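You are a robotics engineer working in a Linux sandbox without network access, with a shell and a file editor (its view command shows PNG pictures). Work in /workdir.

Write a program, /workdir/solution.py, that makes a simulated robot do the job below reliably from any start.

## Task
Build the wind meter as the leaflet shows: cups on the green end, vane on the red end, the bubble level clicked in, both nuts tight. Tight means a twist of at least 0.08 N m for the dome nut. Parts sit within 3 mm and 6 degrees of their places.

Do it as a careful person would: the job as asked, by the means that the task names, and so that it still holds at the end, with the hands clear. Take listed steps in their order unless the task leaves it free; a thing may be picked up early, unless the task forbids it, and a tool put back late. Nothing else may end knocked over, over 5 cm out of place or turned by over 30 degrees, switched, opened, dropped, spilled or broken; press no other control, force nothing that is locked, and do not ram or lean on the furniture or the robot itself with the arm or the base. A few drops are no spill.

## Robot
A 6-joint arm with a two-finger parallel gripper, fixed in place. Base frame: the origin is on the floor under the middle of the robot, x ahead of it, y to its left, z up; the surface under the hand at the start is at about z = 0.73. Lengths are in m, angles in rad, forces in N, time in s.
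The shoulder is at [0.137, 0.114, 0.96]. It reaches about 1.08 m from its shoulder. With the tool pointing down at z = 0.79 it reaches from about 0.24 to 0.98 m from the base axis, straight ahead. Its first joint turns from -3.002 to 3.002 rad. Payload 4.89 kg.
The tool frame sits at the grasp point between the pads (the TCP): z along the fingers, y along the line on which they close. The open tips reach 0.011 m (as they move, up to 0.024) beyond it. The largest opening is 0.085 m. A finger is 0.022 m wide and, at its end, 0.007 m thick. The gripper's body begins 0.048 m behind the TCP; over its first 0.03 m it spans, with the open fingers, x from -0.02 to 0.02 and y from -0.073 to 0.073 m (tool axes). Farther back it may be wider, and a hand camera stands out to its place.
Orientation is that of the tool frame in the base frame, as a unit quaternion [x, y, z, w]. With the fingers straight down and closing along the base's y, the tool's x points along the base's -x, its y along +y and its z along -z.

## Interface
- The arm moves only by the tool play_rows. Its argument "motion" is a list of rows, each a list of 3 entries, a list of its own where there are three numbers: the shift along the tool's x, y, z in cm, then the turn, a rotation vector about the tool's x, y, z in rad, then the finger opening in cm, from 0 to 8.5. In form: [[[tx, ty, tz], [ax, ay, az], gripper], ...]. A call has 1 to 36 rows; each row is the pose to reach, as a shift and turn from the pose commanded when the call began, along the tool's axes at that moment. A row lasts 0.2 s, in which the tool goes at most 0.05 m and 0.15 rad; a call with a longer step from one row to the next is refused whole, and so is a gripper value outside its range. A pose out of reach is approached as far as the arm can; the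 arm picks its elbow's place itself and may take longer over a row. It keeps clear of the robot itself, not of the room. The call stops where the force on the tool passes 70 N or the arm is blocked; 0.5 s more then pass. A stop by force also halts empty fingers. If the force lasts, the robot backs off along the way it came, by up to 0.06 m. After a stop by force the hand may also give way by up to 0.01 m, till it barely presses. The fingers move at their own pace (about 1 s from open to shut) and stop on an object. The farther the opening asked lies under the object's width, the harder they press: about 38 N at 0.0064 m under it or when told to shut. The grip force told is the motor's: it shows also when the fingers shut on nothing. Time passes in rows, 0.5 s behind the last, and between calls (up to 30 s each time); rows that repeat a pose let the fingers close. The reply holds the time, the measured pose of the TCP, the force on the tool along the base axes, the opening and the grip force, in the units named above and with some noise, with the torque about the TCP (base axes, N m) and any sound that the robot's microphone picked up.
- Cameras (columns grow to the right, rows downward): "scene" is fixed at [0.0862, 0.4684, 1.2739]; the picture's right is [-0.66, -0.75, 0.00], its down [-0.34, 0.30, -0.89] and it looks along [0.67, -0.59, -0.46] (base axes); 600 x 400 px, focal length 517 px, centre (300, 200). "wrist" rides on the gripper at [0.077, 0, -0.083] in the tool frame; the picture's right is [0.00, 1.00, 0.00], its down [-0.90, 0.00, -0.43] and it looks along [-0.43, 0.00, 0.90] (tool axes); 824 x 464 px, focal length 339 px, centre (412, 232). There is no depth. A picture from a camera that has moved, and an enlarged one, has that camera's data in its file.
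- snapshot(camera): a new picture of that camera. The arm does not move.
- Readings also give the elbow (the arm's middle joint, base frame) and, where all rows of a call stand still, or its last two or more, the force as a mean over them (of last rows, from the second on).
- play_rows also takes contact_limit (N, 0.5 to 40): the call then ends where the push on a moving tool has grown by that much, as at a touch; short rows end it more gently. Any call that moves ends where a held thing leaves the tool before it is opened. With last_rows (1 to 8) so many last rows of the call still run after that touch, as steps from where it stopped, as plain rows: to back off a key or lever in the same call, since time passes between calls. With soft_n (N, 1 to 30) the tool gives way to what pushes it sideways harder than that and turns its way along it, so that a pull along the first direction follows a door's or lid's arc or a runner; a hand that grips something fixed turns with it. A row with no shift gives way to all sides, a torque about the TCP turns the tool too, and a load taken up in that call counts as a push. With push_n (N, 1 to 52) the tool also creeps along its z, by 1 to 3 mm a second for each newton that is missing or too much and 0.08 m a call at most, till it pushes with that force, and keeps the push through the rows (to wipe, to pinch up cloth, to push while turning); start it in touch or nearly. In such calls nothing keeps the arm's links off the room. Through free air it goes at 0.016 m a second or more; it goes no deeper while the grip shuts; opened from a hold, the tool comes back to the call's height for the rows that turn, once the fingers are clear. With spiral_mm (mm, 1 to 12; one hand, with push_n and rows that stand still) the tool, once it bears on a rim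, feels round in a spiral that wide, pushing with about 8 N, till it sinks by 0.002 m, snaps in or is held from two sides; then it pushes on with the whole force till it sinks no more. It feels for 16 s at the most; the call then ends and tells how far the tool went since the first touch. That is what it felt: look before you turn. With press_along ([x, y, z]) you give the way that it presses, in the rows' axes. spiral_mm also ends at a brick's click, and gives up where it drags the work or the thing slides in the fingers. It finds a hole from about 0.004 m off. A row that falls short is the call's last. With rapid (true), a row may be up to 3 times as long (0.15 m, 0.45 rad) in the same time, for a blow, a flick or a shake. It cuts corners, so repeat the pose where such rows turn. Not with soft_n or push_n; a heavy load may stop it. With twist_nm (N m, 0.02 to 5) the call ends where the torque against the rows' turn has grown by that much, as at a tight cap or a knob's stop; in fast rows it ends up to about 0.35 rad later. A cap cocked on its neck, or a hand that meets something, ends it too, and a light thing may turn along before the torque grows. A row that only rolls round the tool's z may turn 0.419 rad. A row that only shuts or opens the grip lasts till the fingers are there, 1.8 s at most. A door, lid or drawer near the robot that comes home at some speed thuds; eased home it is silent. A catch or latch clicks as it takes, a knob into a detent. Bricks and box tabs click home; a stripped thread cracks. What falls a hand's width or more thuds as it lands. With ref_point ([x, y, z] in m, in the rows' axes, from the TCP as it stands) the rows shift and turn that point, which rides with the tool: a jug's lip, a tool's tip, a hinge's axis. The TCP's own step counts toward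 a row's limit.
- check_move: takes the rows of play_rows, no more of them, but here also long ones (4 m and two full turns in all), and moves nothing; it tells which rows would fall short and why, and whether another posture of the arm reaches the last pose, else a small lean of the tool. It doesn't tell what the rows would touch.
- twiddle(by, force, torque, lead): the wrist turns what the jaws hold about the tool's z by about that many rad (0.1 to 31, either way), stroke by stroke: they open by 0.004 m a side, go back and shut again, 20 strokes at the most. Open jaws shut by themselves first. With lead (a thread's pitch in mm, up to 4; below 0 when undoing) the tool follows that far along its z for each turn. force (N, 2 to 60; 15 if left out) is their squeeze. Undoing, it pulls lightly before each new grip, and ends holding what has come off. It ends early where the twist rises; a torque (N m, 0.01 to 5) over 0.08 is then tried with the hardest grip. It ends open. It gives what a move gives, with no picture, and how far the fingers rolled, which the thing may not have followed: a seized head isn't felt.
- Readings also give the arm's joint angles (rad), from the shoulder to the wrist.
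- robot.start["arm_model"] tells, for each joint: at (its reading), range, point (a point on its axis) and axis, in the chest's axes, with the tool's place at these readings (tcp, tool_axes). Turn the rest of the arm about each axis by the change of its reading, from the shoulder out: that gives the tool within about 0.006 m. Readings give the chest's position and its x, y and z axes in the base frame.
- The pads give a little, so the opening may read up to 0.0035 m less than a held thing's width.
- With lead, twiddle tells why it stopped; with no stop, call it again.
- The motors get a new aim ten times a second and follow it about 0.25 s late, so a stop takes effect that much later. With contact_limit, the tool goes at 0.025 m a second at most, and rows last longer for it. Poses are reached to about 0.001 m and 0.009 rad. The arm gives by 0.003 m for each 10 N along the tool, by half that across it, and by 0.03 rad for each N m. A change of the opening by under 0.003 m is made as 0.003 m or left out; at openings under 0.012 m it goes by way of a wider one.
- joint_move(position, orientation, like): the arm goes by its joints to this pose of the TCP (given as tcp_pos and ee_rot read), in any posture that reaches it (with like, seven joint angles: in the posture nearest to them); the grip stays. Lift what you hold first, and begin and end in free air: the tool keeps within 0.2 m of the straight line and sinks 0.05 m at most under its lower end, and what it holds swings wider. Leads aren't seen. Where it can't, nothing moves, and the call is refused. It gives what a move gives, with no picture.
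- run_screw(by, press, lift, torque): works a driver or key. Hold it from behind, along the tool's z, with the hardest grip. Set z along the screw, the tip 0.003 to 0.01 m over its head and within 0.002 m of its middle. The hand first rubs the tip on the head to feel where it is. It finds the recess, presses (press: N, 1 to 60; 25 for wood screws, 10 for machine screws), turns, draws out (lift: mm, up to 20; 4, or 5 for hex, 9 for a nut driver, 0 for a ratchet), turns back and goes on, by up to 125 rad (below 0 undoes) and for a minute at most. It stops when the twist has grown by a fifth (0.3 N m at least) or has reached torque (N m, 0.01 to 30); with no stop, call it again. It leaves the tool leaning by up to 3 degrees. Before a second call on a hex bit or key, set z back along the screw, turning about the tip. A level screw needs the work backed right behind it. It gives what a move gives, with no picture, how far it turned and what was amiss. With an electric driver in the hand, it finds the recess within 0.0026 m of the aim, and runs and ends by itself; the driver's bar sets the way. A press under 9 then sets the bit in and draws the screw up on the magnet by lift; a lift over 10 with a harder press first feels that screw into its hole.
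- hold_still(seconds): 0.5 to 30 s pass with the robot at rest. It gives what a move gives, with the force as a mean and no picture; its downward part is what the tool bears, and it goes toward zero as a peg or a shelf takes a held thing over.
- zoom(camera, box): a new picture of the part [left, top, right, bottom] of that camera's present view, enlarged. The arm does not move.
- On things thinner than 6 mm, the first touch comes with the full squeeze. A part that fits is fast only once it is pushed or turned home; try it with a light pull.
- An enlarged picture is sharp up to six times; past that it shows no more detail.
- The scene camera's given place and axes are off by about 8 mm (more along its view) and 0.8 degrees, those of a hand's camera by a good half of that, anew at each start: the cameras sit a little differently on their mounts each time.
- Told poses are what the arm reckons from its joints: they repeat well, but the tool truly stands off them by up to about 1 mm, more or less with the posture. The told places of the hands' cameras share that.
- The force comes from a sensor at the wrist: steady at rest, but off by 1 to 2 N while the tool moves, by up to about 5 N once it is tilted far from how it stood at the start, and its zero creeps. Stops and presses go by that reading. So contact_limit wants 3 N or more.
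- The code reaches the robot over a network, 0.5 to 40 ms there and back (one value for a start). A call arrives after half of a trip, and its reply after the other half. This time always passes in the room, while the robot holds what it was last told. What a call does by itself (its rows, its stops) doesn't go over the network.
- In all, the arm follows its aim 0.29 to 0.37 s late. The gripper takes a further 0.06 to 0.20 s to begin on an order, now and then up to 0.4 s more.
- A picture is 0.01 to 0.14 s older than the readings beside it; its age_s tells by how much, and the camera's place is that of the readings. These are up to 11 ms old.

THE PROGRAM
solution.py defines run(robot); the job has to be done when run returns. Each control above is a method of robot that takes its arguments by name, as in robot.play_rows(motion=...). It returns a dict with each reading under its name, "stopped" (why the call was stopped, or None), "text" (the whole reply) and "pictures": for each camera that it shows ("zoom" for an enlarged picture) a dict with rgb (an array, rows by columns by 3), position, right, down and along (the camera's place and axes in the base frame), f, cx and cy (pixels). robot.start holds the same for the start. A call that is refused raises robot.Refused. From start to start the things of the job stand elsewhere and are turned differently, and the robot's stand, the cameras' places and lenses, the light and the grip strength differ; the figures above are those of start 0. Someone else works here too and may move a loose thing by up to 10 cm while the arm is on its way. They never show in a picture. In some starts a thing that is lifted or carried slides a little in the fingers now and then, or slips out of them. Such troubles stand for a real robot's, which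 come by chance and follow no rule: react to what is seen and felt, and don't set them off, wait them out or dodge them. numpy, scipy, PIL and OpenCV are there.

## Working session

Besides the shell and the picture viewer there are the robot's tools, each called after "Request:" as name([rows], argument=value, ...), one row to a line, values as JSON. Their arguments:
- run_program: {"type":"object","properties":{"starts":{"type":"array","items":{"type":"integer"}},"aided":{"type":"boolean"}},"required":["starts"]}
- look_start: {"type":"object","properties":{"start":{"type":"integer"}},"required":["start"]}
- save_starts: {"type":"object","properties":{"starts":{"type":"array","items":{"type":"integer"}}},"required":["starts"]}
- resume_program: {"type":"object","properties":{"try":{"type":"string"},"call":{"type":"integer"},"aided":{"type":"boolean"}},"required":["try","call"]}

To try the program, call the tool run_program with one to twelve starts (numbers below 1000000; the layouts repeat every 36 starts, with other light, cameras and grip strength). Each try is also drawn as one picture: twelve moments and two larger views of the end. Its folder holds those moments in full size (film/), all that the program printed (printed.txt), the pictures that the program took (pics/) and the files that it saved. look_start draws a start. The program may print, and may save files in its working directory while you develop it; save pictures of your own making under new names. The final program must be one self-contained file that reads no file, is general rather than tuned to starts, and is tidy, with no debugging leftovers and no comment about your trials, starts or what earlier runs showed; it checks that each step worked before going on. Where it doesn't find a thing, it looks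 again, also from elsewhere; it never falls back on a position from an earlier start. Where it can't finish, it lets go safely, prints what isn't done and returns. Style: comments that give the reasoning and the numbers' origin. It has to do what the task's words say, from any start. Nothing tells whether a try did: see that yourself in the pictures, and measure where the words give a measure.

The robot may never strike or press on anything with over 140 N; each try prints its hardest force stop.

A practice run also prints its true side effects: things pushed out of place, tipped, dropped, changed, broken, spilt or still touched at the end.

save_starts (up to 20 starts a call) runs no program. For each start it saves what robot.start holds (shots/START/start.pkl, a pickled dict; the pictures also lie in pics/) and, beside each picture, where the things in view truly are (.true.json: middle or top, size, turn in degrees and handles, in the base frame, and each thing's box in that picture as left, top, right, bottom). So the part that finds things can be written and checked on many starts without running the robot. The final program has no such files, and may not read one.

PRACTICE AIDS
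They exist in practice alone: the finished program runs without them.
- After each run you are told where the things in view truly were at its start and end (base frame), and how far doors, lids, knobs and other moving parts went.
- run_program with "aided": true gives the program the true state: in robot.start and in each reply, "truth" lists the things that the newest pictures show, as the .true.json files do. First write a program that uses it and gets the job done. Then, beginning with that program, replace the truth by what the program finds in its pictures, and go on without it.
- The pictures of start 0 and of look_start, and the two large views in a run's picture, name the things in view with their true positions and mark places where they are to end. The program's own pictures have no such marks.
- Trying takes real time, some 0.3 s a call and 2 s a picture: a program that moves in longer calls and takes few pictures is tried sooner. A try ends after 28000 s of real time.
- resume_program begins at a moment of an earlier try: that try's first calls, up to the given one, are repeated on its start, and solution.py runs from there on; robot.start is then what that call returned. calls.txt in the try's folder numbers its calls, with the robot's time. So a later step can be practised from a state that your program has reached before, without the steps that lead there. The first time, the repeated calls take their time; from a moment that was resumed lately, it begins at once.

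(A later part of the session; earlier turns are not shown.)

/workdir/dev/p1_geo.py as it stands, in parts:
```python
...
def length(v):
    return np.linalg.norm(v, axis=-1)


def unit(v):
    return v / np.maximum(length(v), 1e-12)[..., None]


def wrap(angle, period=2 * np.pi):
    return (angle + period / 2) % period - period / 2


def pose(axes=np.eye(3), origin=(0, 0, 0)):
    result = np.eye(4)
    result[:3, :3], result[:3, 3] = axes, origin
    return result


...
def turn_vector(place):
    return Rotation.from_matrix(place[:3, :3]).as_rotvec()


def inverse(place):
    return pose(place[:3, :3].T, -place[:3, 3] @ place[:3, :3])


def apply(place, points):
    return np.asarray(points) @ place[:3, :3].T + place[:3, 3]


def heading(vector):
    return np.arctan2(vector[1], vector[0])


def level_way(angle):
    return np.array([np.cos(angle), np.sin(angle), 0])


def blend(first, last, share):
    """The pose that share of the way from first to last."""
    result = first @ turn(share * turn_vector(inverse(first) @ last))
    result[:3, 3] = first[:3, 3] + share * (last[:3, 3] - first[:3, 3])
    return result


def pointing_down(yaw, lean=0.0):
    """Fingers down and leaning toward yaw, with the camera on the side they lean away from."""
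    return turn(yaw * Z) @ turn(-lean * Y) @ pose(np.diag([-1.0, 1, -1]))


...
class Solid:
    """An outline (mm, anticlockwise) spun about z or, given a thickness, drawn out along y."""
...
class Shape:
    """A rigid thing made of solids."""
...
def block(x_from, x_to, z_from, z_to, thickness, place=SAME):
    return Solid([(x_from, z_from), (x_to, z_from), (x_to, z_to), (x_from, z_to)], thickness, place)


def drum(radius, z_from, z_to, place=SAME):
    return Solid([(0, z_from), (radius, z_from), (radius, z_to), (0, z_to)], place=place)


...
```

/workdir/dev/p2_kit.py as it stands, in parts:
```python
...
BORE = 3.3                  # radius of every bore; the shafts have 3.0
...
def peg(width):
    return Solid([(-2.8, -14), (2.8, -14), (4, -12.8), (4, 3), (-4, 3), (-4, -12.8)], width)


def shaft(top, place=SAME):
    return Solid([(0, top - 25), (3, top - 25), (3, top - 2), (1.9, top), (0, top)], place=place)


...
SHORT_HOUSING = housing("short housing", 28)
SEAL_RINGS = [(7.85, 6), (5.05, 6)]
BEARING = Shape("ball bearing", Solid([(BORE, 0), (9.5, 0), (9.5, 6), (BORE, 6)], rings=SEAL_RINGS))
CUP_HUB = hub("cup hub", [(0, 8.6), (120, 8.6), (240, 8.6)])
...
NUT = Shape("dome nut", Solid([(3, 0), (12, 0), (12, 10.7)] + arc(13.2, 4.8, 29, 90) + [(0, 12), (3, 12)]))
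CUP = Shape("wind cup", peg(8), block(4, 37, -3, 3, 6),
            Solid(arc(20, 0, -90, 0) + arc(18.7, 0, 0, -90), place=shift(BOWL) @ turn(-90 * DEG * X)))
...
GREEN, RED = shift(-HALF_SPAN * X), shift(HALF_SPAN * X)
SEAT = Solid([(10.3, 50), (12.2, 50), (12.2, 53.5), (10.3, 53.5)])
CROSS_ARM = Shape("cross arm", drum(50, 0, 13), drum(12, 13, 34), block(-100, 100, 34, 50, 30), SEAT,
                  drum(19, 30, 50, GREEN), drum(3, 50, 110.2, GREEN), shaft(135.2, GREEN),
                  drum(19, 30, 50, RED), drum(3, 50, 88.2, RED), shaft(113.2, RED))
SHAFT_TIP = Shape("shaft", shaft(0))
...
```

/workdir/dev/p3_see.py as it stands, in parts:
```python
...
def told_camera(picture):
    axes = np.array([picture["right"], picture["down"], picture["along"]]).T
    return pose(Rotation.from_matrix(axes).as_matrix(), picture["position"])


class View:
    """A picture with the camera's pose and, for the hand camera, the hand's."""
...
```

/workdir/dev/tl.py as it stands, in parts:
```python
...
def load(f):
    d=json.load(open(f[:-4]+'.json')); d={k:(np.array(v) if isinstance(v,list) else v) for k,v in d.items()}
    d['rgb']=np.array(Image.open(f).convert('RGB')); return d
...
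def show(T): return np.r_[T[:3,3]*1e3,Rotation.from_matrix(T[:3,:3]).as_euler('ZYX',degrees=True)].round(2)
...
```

View /workdir/pics/m.png

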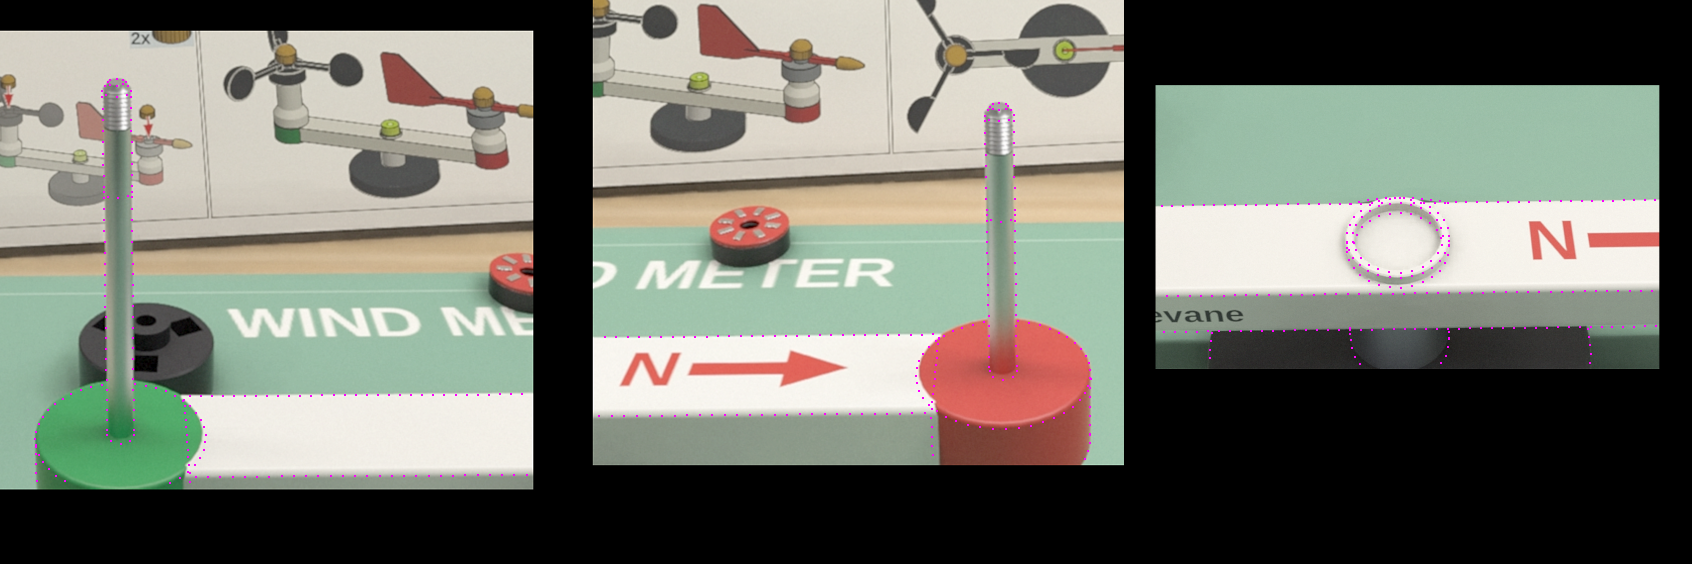

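```bash
cd /workdir/dev; python3 - <<'EOF'
s=open('p2_kit.py').read()
s=s.replace('''SEAT = Solid([(10.3, 50), (12.2, 50), (12.2, 53.5), (10.3, 53.5)])
CROSS_ARM = Shape("cross arm", drum(50, 0, 13), drum(12, 13, 34), block(-100, 100, 34, 50, 30), SEAT,
                  drum(19, 30, 50, GREEN), drum(3, 50, 110.2, GREEN), shaft(135.2, GREEN),
                  drum(19, 30, 50, RED), drum(3, 50, 88.2, RED), shaft(113.2, RED))''','''SEAT = Solid([(10.5, 50), (12.3, 50), (12.3, 53.8), (10.5, 53.8)])
CROSS_ARM = Shape("cross arm", drum(50, 0, 13), drum(13, 13, 36.5), block(-115, 115, 36.5, 50, 28), SEAT,
                  drum(19.1, 33.5, 50.4, GREEN), drum(3, 50.4, 110.6, GREEN), shaft(135.6, GREEN),
                  drum(19.1, 33.5, 50.4, RED), drum(3, 50.4, 88.6, RED), shaft(113.6, RED))''')
s=s.replace('''Solid([(BORE, 0), (9.5, 0), (9.5, 6), (BORE, 6)], rings=SEAL_RINGS)''','''Solid([(BORE, 0), (9.4, 0), (9.4, 5.6), (8.9, 6), (BORE, 6)], rings=SEAL_RINGS)''').replace("(7.85, 6)","(7.9, 6)")
s=s.replace("Solid([(-2.8, -14), (2.8, -14), (4, -12.8), (4, 3), (-4, 3), (-4, -12.8)], width)","Solid([(-2.8, -14.4), (2.8, -14.4), (4, -13.2), (4, 3), (-4, 3), (-4, -13.2)], width)")
s=s.replace('peg(8), block(4, 37, -3, 3, 6)','peg(8), block(4, 37, -2.8, 2.8, 5.6)')
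open('p2_kit.py','w').write(s)
EOF
cat > p4_arm.py <<'EOF'
# ----------------------------------------------------------------------------------------
# The arm and the hand camera
# ----------------------------------------------------------------------------------------

ROW_SHIFT, ROW_TURN, ROWS = 0.045, 0.13, 36     # a little under the limits of play_rows


class Arm:
    """Moves by absolute poses, and works out beforehand which of them the arm reaches."""

    def __init__(self, robot):
        self.robot = robot
        model = robot.start["arm_model"]
        real = [k for k, axis in enumerate(model["axis"]) if np.any(axis)]
        self.real, self.limits = real, np.array(model["range"])[real]
        base, shoulder, elbow, wrist, bend, _ = np.array(model["point"])[real]
        sideways, outward = np.array(model["axis"])[real][[1, 4]]
        self.base = base + robot.start["chest position"]
        self.upper_arm, self.forearm = (length(v - (v @ sideways) * sideways) for v in (elbow - shoulder, wrist - elbow))
        self.side_step = (bend - base) @ sideways
        self.wrist_step = abs((model["tcp"] - bend) @ outward)
        self.hand_length = (model["tcp"] - bend) @ np.array(model["tool_axes"][2])
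        self.note(robot.start)
        self.aim = self.place.copy()
        self.opening = min(self.width, 85 * MM)

    def note(self, reply):
        self.place = pose(Rotation.from_quat(reply["ee_rot"]).as_matrix(), reply["tcp_pos"])
        self.joints = np.array(reply["joint angles"])[self.real]
        self.force = np.array(reply.get("mean force", reply["ft_force"]))
        self.width = reply["grip_width"]
        self.text = reply["text"]
        return reply["stopped"]

    @property
    def flipped(self):
        return self.joints[4] < 0

    def solve(self, place, flipped=False):
        """Joint angles for a pose, elbow up, or None if it is out of easy reach."""
        tool_x, _, tool_z, tcp = place[:3].T
        centre = tcp - self.hand_length * tool_z - self.base
        if length(centre[:2]) < 0.28:
            return None
        swing = heading(centre) - np.arcsin(self.side_step / length(centre[:2]))
        out, side = level_way(swing), level_way(swing + np.pi / 2)
        bend = np.arccos(np.clip(tool_z @ side, -1, 1)) * (-1 if flipped else 1)
        if abs(np.sin(bend)) < 0.35:    # near this stretch the wrist would spin round
            return None
        pitch = np.arctan2(-(tool_z @ out) / np.sin(bend), -tool_z[2] / np.sin(bend))
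        link = np.cos(pitch) * out - np.sin(pitch) * Z
        roll = np.arctan2(tool_x @ np.cross(link, tool_z), -tool_x @ link)
        wrist = centre - self.wrist_step * link
        cos = (((wrist @ out) ** 2 + wrist[2] ** 2 - self.upper_arm ** 2 - self.forearm ** 2)
               / (2 * self.upper_arm * self.forearm))
        if not -1 < cos < np.cos(0.22):     # 5 mm short of the stretched arm
            return None
        elbow = np.arccos(cos)
        shoulder = np.arctan2(wrist @ out, wrist[2]) - np.arctan2(self.forearm * np.sin(elbow),
                                                                 self.upper_arm + self.forearm * cos)
        middle = self.limits[3].mean()
        joints = np.array([wrap(swing), shoulder, elbow, middle + wrap(shoulder + elbow - pitch - middle), bend, roll])
        return joints if ((joints > self.limits[:, 0] + 0.15) & (joints < self.limits[:, 1] - 0.15)).all() else None

    def forward(self, joints):
        """The tool's pose at these joint angles, and the middle of the first wrist joint."""
        swing, shoulder, elbow, wrist_turn, bend, roll = joints
        out, side = level_way(swing), level_way(swing + np.pi / 2)
        wrist = self.base + sum(size * (np.sin(a) * out + np.cos(a) * Z)
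                                for size, a in ((self.upper_arm, shoulder), (self.forearm, shoulder + elbow)))
        wrist += self.side_step * side
        pitch = shoulder + elbow - wrist_turn
        link = np.cos(pitch) * out - np.sin(pitch) * Z
        tool_z = np.cos(bend) * side + np.sin(bend) * np.cross(side, link)
        tool_x = -np.cos(roll) * link + np.sin(roll) * np.cross(link, tool_z)
        return pose(np.array([tool_x, np.cross(tool_z, tool_x), tool_z]).T,
                    wrist + self.wrist_step * link + self.hand_length * tool_z), wrist

    def bearing(self, point):
        """The yaw in which the hand leans straight away from the shoulder."""
        away = (point - self.base)[:2]
        return heading(away) - np.arcsin(min(1, self.side_step / length(away)))

    def move(self, *places, opening=None, step=ROW_SHIFT, rest=0, **options):
        """Go through the places on straight lines. Gives the reason if the robot stopped."""
        if opening is not None:
            self.opening = float(np.clip(opening, 0, 85 * MM))
        path, last = [], self.aim
        for place in places or [self.aim]:
            between = inverse(last) @ place
            count = int(max(length(between[:3, 3]) / step, length(turn_vector(between)) / ROW_TURN) + 0.999)
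            path += [blend(last, place, (k + 1) / max(count, 1)) for k in range(max(count, 1))]
            last = place
        path += [last] * rest
        while path:
            # A call ends before its turn nears half a circle, where rotation vectors jump.
            moves = [inverse(self.aim) @ place for place in path[:ROWS]]
            moves = list(itertools.takewhile(lambda m: length(turn_vector(m)) < 2.8, moves))
            rows = [[(100 * m[:3, 3]).tolist(), turn_vector(m).tolist(), 100 * self.opening] for m in moves]
            stopped = self.note(self.robot.play_rows(motion=rows, **options))
            if stopped:
                self.aim = self.nearest([self.aim] + path[:len(rows)])
                return stopped
            self.aim, path = path[len(rows) - 1], path[len(rows):]
        # The arm takes its aim in steps of 0.9 mm and 9 mrad. A larger miss means that
        # the aim reckoned here has drifted from the robot's own.
        miss = inverse(self.aim) @ self.place
        if "push_n" in options or length(miss[:3, 3]) > 6 * MM or length(turn_vector(miss)) > 0.03:
            self.aim = self.place.copy()
        return None

    def nearest(self, path):
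        """The pose on a path that the tool has got to."""
        fine = [blend(a, b, share) for a, b in zip(path, path[1:]) for share in np.linspace(0, 1, 21)]
        miss = [inverse(place) @ self.place for place in fine]
        best = fine[np.argmin([length(m[:3, 3]) + 0.03 * length(turn_vector(m)) for m in miss])].copy()
        way = unit(path[-1][:3, 3] - path[0][:3, 3])
        best[:3, 3] += way * ((self.place[:3, 3] - best[:3, 3]) @ way)
        return best

    def settle(self, place):
        """In free air: go to a pose, and take up any drift of the aim."""
        self.move(place, rest=2)
        for _ in range(2):
            miss = inverse(place) @ self.place
            if length(miss[:3, 3]) < 0.75 * MM and length(turn_vector(miss)) < 0.0095:
                break
            self.aim = blend(self.aim, self.place, 0.6)
            self.move(place, rest=2)

    def grip(self, opening):
        stopped = self.move(opening=opening, rest=2)
        return self.width


class Eye:
    """The hand camera. Its true place on the hand is found once, by calibrate."""

    def __init__(self, arm):
        self.arm = arm
        picture = arm.robot.start["pictures"]["wrist"]
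        self.mount = inverse(arm.place) @ told_camera(picture)
        self.focal, self.size = picture["f"], np.array(picture["rgb"].shape[1::-1])
        self.correction = SAME

    def zoom(self, box):
        picture = self.arm.robot.zoom(camera="wrist", box=[int(round(edge)) for edge in box])["pictures"]["zoom"]
        return View(picture, self.correction, self.mount, self.arm.width)

    def look(self, points, border=6 * MM):
        """An enlarged picture that takes in the points; six times is as sharp as it gets."""
        local = apply(inverse(self.arm.place @ self.mount @ self.correction), np.reshape(points, (-1, 3)))
        pixels = self.size / 2 + self.focal * local[:, :2] / np.maximum(local[:, 2:], 0.02)
        low, high = pixels.min(0), pixels.max(0)
        needed = high - low + 2 * border * self.focal / max(local[:, 2].min(), 0.02)
        half = self.size / 2 * np.clip((needed / self.size).max(), 1 / 6, 1)
        middle = np.clip((low + high) / 2, half, self.size - half)
        return self.zoom(np.r_[middle - half, middle + half])

    def stand(self, point, distance, yaw, slant, off_axis=12 * DEG):
        """The hand's pose to see a point toward yaw, slant from the plumb line."""
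        hand = pointing_down(yaw, slant - off_axis)
        hand[:3, 3] = point - distance * pointing_down(yaw, slant)[:3, 2] - hand[:3, :3] @ self.mount[:3, 3]
        return hand


EOF
cat > t6.py <<'EOF'
exec(open('/workdir/dev/tl.py').read())
class R: pass
for s in (0,3,6,9):
    r=R(); r.start=pickle.load(open(f'/workdir/shots/{s}/start.pkl','rb')); a=Arm(r)
    print(a.upper_arm,a.forearm,a.side_step,a.wrist_step,a.hand_length,a.solve(a.place)-a.joints,show(inverse(a.place)@a.forward(a.joints)[0]))
T=pose(Rotation.from_quat([0.499, -0.499, 0.502, -0.5]).as_matrix(),[0.7201, 0.0303, 0.9697]); print(a.solve(T,True))
EOF
python3 t6.py
```

```text
0.42503761868773776 0.3919971417739965 0.13399824999999999 0.09999531000000005 0.24201988000000002 [-0.0005 -0.0009  0.0001 -0.0008 -0.0002 -0.0005] [-0.3   0.03  0.34  0.    0.01  0.01]
0.4250097916424078 0.39203772721386465 0.13399789999999998 0.10004026 0.24198131 [-0.0003 -0.0008 -0.0017 -0.0015 -0.0002 -0.0003] [ 0.28 -0.01  0.99  0.    0.05  0.03]
0.42503316751824477 0.39205767250456247 0.1339448 0.09992583999999997 0.24207831 [ 0.0003  0.     -0.0013 -0.0003 -0.0002  0.0023] [ 0.3  -0.27  0.58 -0.11  0.05  0.02]
0.42500021670336807 0.39197424370315925 0.13405736000000001 0.10002016000000002 0.24206236000000003 [-0.0006  0.0004 -0.0016 -0.0019  0.0002 -0.0006] [-0.14  0.3   0.37 -0.   -0.04  0.03]
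[-0.2524  0.3278  2.0896  0.8508 -1.3204  1.5698]
```

```bash
cd /workdir; ls; ls dev; wc -l dev/*.py; cat dev/p1_geo.py
```

```text
dev
pics
runs
shots
solution.py
start0
base.py
e1.py
mk.sh
mont.py
p1_geo.py
p2_kit.py
p3_see.py
p4_arm.py
t1.py
t2.py
t3.py
t4.py
t5.py
t6.py
tl.py
vis0.py
   86 dev/base.py
   33 dev/e1.py
   17 dev/mont.py
  211 dev/p1_geo.py
  106 dev/p2_kit.py
  177 dev/p3_see.py
  166 dev/p4_arm.py
    8 dev/t1.py
   21 dev/t2.py
   33 dev/t3.py
   15 dev/t4.py
   18 dev/t5.py
    6 dev/t6.py
   53 dev/tl.py
   69 dev/vis0.py
 1019 total
import itertools

import cv2
import numpy as np
from scipy.optimize import least_squares
from scipy.spatial import cKDTree
from scipy.spatial.transform import Rotation

MM = 0.001
DEG = np.pi / 180
X, Y, Z = np.eye(3)
SAME = np.eye(4)


class Trouble(Exception):
    """A step did not work out; the text says how."""


# ----------------------------------------------------------------------------------------
# Poses (4 x 4 matrices)
# ----------------------------------------------------------------------------------------

def length(v):
    return np.linalg.norm(v, axis=-1)


def unit(v):
    return v / np.maximum(length(v), 1e-12)[..., None]


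def wrap(angle, period=2 * np.pi):
    return (angle + period / 2) % period - period / 2


def pose(axes=np.eye(3), origin=(0, 0, 0)):
    result = np.eye(4)
    result[:3, :3], result[:3, 3] = axes, origin
    return result


def shift(vector):
    return pose(origin=vector)


def turn(vector):
    return pose(cv2.Rodrigues(np.asarray(vector, float))[0])


def turn_vector(place):
    return Rotation.from_matrix(place[:3, :3]).as_rotvec()


def inverse(place):
    return pose(place[:3, :3].T, -place[:3, 3] @ place[:3, :3])


def apply(place, points):
    return np.asarray(points) @ place[:3, :3].T + place[:3, 3]


def heading(vector):
    return np.arctan2(vector[1], vector[0])


def level_way(angle):
    return np.array([np.cos(angle), np.sin(angle), 0])


def blend(first, last, share):
    """The pose that share of the way from first to last."""
    result = first @ turn(share * turn_vector(inverse(first) @ last))
    result[:3, 3] = first[:3, 3] + share * (last[:3, 3] - first[:3, 3])
    return result


def pointing_down(yaw, lean=0.0):
    """Fingers down and leaning toward yaw, with the camera on the side they lean away from."""
    return turn(yaw * Z) @ turn(-lean * Y) @ pose(np.diag([-1.0, 1, -1]))


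# ----------------------------------------------------------------------------------------
# Shapes
# ----------------------------------------------------------------------------------------

def along_lines(starts, ends, spacing):
    """Evenly spread points on straight lines, with each line's direction."""
    starts, ends = np.asarray(starts, float), np.asarray(ends, float)
    counts = np.ceil(length(ends - starts) / spacing).astype(int)
    line = np.repeat(np.arange(len(counts)), counts)
    share = np.concatenate([(np.arange(n) + 0.5) / max(n, 1) for n in counts])
    return starts[line] + share[:, None] * (ends - starts)[line], unit(ends - starts)[line]


def along_circle(radius, height, spacing):
    angle = np.linspace(0, 2 * np.pi, max(8, int(2 * np.pi * radius / spacing)), endpoint=False)
    cos, sin = np.cos(angle), np.sin(angle)
    return np.c_[radius * cos, radius * sin, height + 0 * cos], np.c_[-sin, cos, 0 * cos]


def joined(pairs):
    return tuple(np.concatenate(column) for column in zip(*pairs))


class Solid:
    """An outline (mm, anticlockwise) spun about z or, given a thickness, drawn out along y."""

    GRID = 0.1 * MM

    def __init__(self, outline, thickness=None, place=SAME, rings=(), squares=()):
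        self.outline = np.array(outline, float) * MM
        self.half = thickness and thickness * MM / 2
        self.place = place
        sides = unit(np.roll(self.outline, -1, 0) - self.outline)
        sharp = (sides * np.roll(sides, 1, 0)).sum(1) < np.cos(25 * DEG)
        self.corners = self.outline[sharp]
        # Rings (radius, height) are printed on the solid; squares are the mouths of sockets.
        self.rings = [c for c in self.corners if c[0] > 0] + [np.array(r) * MM for r in rings]
        self.squares = squares
        # The inside is kept as a bitmap, pared by 0.2 mm so that no edge hides itself.
        self.low = self.outline.min(0) - 5 * self.GRID
        cells = np.round((self.outline - self.low) / self.GRID).astype(np.int32)
        if not self.half:
            cells[self.outline[:, 0] == 0, 0] = 0
        bitmap = cv2.fillPoly(np.zeros(cells.max(0)[::-1] + 6, np.uint8), [cells], 1)
        self.bitmap = cv2.erode(bitmap, np.ones((5, 5))) > 0

    def holds(self, points):
        x, y, z = np.moveaxis(apply(inverse(self.place), points), -1, 0)
        across = x if self.half else np.hypot(x, y)
        rows, columns = self.bitmap.shape
        inside = self.bitmap[np.clip((z - self.low[1]) / self.GRID + 0.5, 0, rows - 1).astype(int),
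                             np.clip((across - self.low[0]) / self.GRID + 0.5, 0, columns - 1).astype(int)]
        return inside & (np.abs(y) < self.half - 0.2 * MM) if self.half else inside

    def edges(self, eye, spacing):
        """Points and directions of all lines that may show in a picture taken from eye."""
        flat, way = along_lines(self.outline, np.roll(self.outline, -1, 0), spacing)
        if self.half:
            found = [(np.insert(flat, 1, y, 1), np.insert(way, 1, 0, 1)) for y in (-self.half, self.half)]
            found.append(along_lines(*(np.insert(self.corners, 1, y, 1) for y in (-self.half, self.half)), spacing))
        else:
            found = [along_circle(*ring, spacing) for ring in self.rings]
            found += [along_lines(s, np.roll(s, -1, 0), spacing) for s in self.squares]
            found += self.horizons(apply(inverse(self.place), eye), flat, way)
        points, ways = joined(found)
        return apply(self.place, points), ways @ self.place[:3, :3].T

    @staticmethod
    def horizons(eye, flat, way):
        """Where the line of sight grazes the spun surface, left and right."""
        (radius, height), (outward, upward) = flat.T, (way[:, 1], -way[:, 0])
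        cos = radius - upward * (eye[2] - height) / np.where(outward > 0.01, outward, 1e-9)
        cos /= max(np.hypot(eye[0], eye[1]), 1e-9)
        keep = (np.abs(cos) < 1) & (outward > 0.01)
        found = []
        for side in (-1, 1):
            angle = heading(eye) + side * np.arccos(cos[keep])
            spoke = np.c_[np.cos(angle), np.sin(angle), 0 * angle]
            points = spoke * radius[keep, None] + Z * height[keep, None]
            normals = spoke * outward[keep, None] + Z * upward[keep, None]
            found.append((points, unit(np.cross(normals, eye - points))))
        return found

    def skin(self, spacing):
        """Points all over the surface."""
        flat = np.r_[self.outline, along_lines(self.outline, np.roll(self.outline, -1, 0), spacing)[0]]
        if self.half:
            cells = np.argwhere(self.bitmap[::round(spacing / self.GRID), ::round(spacing / self.GRID)])
            face = self.low + cells[:, ::-1] * spacing
            layers = np.linspace(-self.half, self.half, int(2 * self.half / spacing) + 2)
            found = [np.insert(flat, 1, y, 1) for y in layers] + [np.insert(face, 1, y, 1) for y in layers[[0, -1]]]
        else:
            found = [along_circle(*ring, spacing)[0] for ring in flat]
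        points = apply(self.place, np.concatenate(found))
        return points[np.unique(np.round(points * 2 / spacing), axis=0, return_index=True)[1]]


class Shape:
    """A rigid thing made of solids."""

    def __init__(self, name, *solids, spacing=3 * MM):
        self.name, self.solids = name, solids
        self.skin = np.concatenate([solid.skin(spacing) for solid in solids])
        self.low, self.high = self.skin.min(0), self.skin.max(0)
        self.middle = (self.low + self.high) / 2
        self.size = length(self.high - self.low)

    def holds(self, points):
        return np.any([solid.holds(points) for solid in self.solids], 0)

    def edges(self, eye, spacing):
        """The edges that the shape does not hide from eye itself."""
        points, ways = joined([solid.edges(eye, spacing) for solid in self.solids])
        steps = np.r_[0, np.geomspace(0.3 * MM, 8 * MM, 14), np.arange(9 * MM, min(self.size, 0.1), 1.2 * MM)]
        hidden = self.holds(points[:, None] + steps[:, None] * unit(eye - points)[:, None]).any(1)
        return points[~hidden], ways[~hidden]


def block(x_from, x_to, z_from, z_to, thickness, place=SAME):
    return Solid([(x_from, z_from), (x_to, z_from), (x_to, z_to), (x_from, z_to)], thickness, place)


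def drum(radius, z_from, z_to, place=SAME):
    return Solid([(0, z_from), (radius, z_from), (radius, z_to), (0, z_to)], place=place)


def arc(radius, z_middle, from_degrees, to_degrees):
    angles = np.linspace(from_degrees, to_degrees, 31) * DEG
    return list(zip(np.round(radius * np.cos(angles), 6), z_middle + radius * np.sin(angles)))
```

```bash
cd /workdir; cat dev/p2_kit.py
```

```text
# ----------------------------------------------------------------------------------------
# The kit. Sizes are in mm, measured in enlarged pictures of the hand camera. A round part
# has its origin in the middle of its underside. A part with a peg has it where peg and stem
# cross, with x along the stem and the peg down.
# ----------------------------------------------------------------------------------------

BORE = 3.3                  # radius of every bore; the shafts have 3.0
SOCKET_RADIUS = 13.4 * MM   # from a hub's axis to the middle of a socket
HUB_FACE = 16 * MM          # the face with the sockets
HUB_HEIGHT = 22 * MM
STEM_HALF = 3 * MM          # stems are 6 mm square and rest on the hub's face
PEG_DEPTH = 11 * MM         # how far a peg goes into its socket
BOWL = np.array([56, 3, 0]) * MM   # middle of a cup's rim
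HALF_SPAN = 115 * MM        # from the middle of the cross arm to a shaft
BEAM_TOP = 50 * MM
THREAD_PITCH = 1 * MM       # M6


def sensor(name):
    return Shape(name, Solid([(BORE, 0), (13.5, 0), (13.5, 8.5), (BORE, 8.5)], rings=[(13.5, 6.9)]))


def housing(name, top):
    return Shape(name, Solid([(15, 0), (19, 0), (19, 13), (13.5, 21), (13.5, top - 0.8), (12.7, top),
                              (10.3, top), (9.8, top - 0.6), (9.8, top - 3), (BORE, top - 3),
                              (BORE, 12), (15, 12)]))


def hub(name, sockets):
    """Each socket is given by its direction in degrees and its width."""
    mouths = [apply(turn(angle * DEG * Z) @ shift([SOCKET_RADIUS, 0, HUB_FACE]),
                    np.array([(-1, -1, 0), (1, -1, 0), (1, 1, 0), (-1, 1, 0)]) * (8.6, width, 0) * MM / 2)
              for angle, width in sockets]
    return Shape(name, Solid([(BORE, 0), (21, 0), (21, 15.4), (20.4, 16), (7.5, 16), (7.5, 22), (BORE, 22)],
                             squares=mouths))


def peg(width):
    return Solid([(-2.8, -14.4), (2.8, -14.4), (4, -13.2), (4, 3), (-4, 3), (-4, -13.2)], width)


def shaft(top, place=SAME):
    return Solid([(0, top - 25), (3, top - 25), (3, top - 2), (1.9, top), (0, top)], place=place)


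LEVEL = Shape("bubble level", Solid([(0, 0), (10, 0), (10, 11.3), (9.3, 12), (0, 12)], rings=[(3.6, 12), (2.3, 12)]))
SPEED_SENSOR = sensor("speed sensor")
DIRECTION_SENSOR = sensor("direction sensor")
TALL_HOUSING = housing("tall housing", 50)
SHORT_HOUSING = housing("short housing", 28)
SEAL_RINGS = [(7.9, 6), (5.05, 6)]
BEARING = Shape("ball bearing", Solid([(BORE, 0), (9.4, 0), (9.4, 5.6), (8.9, 6), (BORE, 6)], rings=SEAL_RINGS))
CUP_HUB = hub("cup hub", [(0, 8.6), (120, 8.6), (240, 8.6)])
VANE_HUB = hub("vane hub", [(0, 6.6), (180, 11.6)])
NUT = Shape("dome nut", Solid([(3, 0), (12, 0), (12, 10.7)] + arc(13.2, 4.8, 29, 90) + [(0, 12), (3, 12)]))
CUP = Shape("wind cup", peg(8), block(4, 37, -2.8, 2.8, 5.6),
            Solid(arc(20, 0, -90, 0) + arc(18.7, 0, 0, -90), place=shift(BOWL) @ turn(-90 * DEG * X)))
TAIL = Shape("vane tail", peg(11), block(4, 50, -3, 3, 6),
             Solid([(35, -3), (60, -11.3), (98, -11.3), (100, -10.3), (100.7, -8.5), (104.3, 46.5), (103.5, 49),
                    (101, 50.3), (83.5, 50.3), (81.5, 49.5), (35, 3)], 2))
POINTER = Shape("vane pointer", peg(6), block(4, 26, -3, 3, 6),
                Solid([(0, 26), (4.5, 26), (7, 29.3), (7, 42), (4.5, 51.5), (1.5, 57.7), (0, 57.7)],
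                      place=turn(90 * DEG * Y)))

# The cross arm has its origin under the middle of its foot and x toward the red end.
GREEN, RED = shift(-HALF_SPAN * X), shift(HALF_SPAN * X)
SEAT = Solid([(10.5, 50), (12.3, 50), (12.3, 53.8), (10.5, 53.8)])
CROSS_ARM = Shape("cross arm", drum(50, 0, 13), drum(13, 13, 36.5), block(-115, 115, 36.5, 50, 28), SEAT,
                  drum(19.1, 33.5, 50.4, GREEN), drum(3, 50.4, 110.6, GREEN), shaft(135.6, GREEN),
                  drum(19.1, 33.5, 50.4, RED), drum(3, 50.4, 88.6, RED), shaft(113.6, RED))
SHAFT_TIP = Shape("shaft", shaft(0))
LEVEL_SEAT = Shape("seat of the level", SEAT)

# What holds the parts at the start. A rack has its origin on the mat under a socket of its
# rail, with x the way the stems point.
BEARING_STAND = Shape("bearing stand", drum(14.5, 0, 3.5), drum(5.5, 3.5, 11))
CUP_RACK = Shape("cup rack", block(-21, 70, 0, 5, 156), block(-13, 13, 5, 23, 156))
VANE_RACK = Shape("vane rack", block(-21, 78, 0, 5, 110), block(-13, 13, 5, 23, 110))


# ----------------------------------------------------------------------------------------
# The hand, as boxes in the tool frame
# ----------------------------------------------------------------------------------------

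PAD_HALF = 11 * MM


def tip_reach(opening):
    """How far the tips stand beyond the TCP. They swing on 57 mm links, from 24 mm to 11 mm."""
    return 11 * MM + 57 * MM * (np.sqrt(1 - (opening / 2 / (57 * MM) - 0.103) ** 2) - 0.767)


def hand_boxes(opening):
    """Lower and upper corners: pad, pad holder, knuckle and links of each finger, then the rest."""
    side, tip = opening / 2 / MM, tip_reach(opening) / MM
    finger = [((-11, side, tip - 38), (11, side + 7, tip)),
              ((-8, side + 7, tip - 38), (8, side + 14, tip - 3)),
              ((-14, side, tip - 58), (14, side + 32, tip - 36)),
              ((-20, min(side, 12 + side / 3), -48), (20, min(side + 48, 73), tip - 50))]
    mirrored = [((a[0], -b[1], a[2]), (b[0], -a[1], b[2])) for a, b in finger]
    rest = [((-20, -73, -95), (20, 73, -48)), ((-40, -42, -190), (40, 42, -92)),
            ((-56, -20, -128), (-30, 20, -78)), ((38, -16, -128), (100, 16, -80)),
            ((-65, -65, -305), (65, 65, -180))]
    return np.array(finger + mirrored + rest).transpose(1, 0, 2) * MM
```

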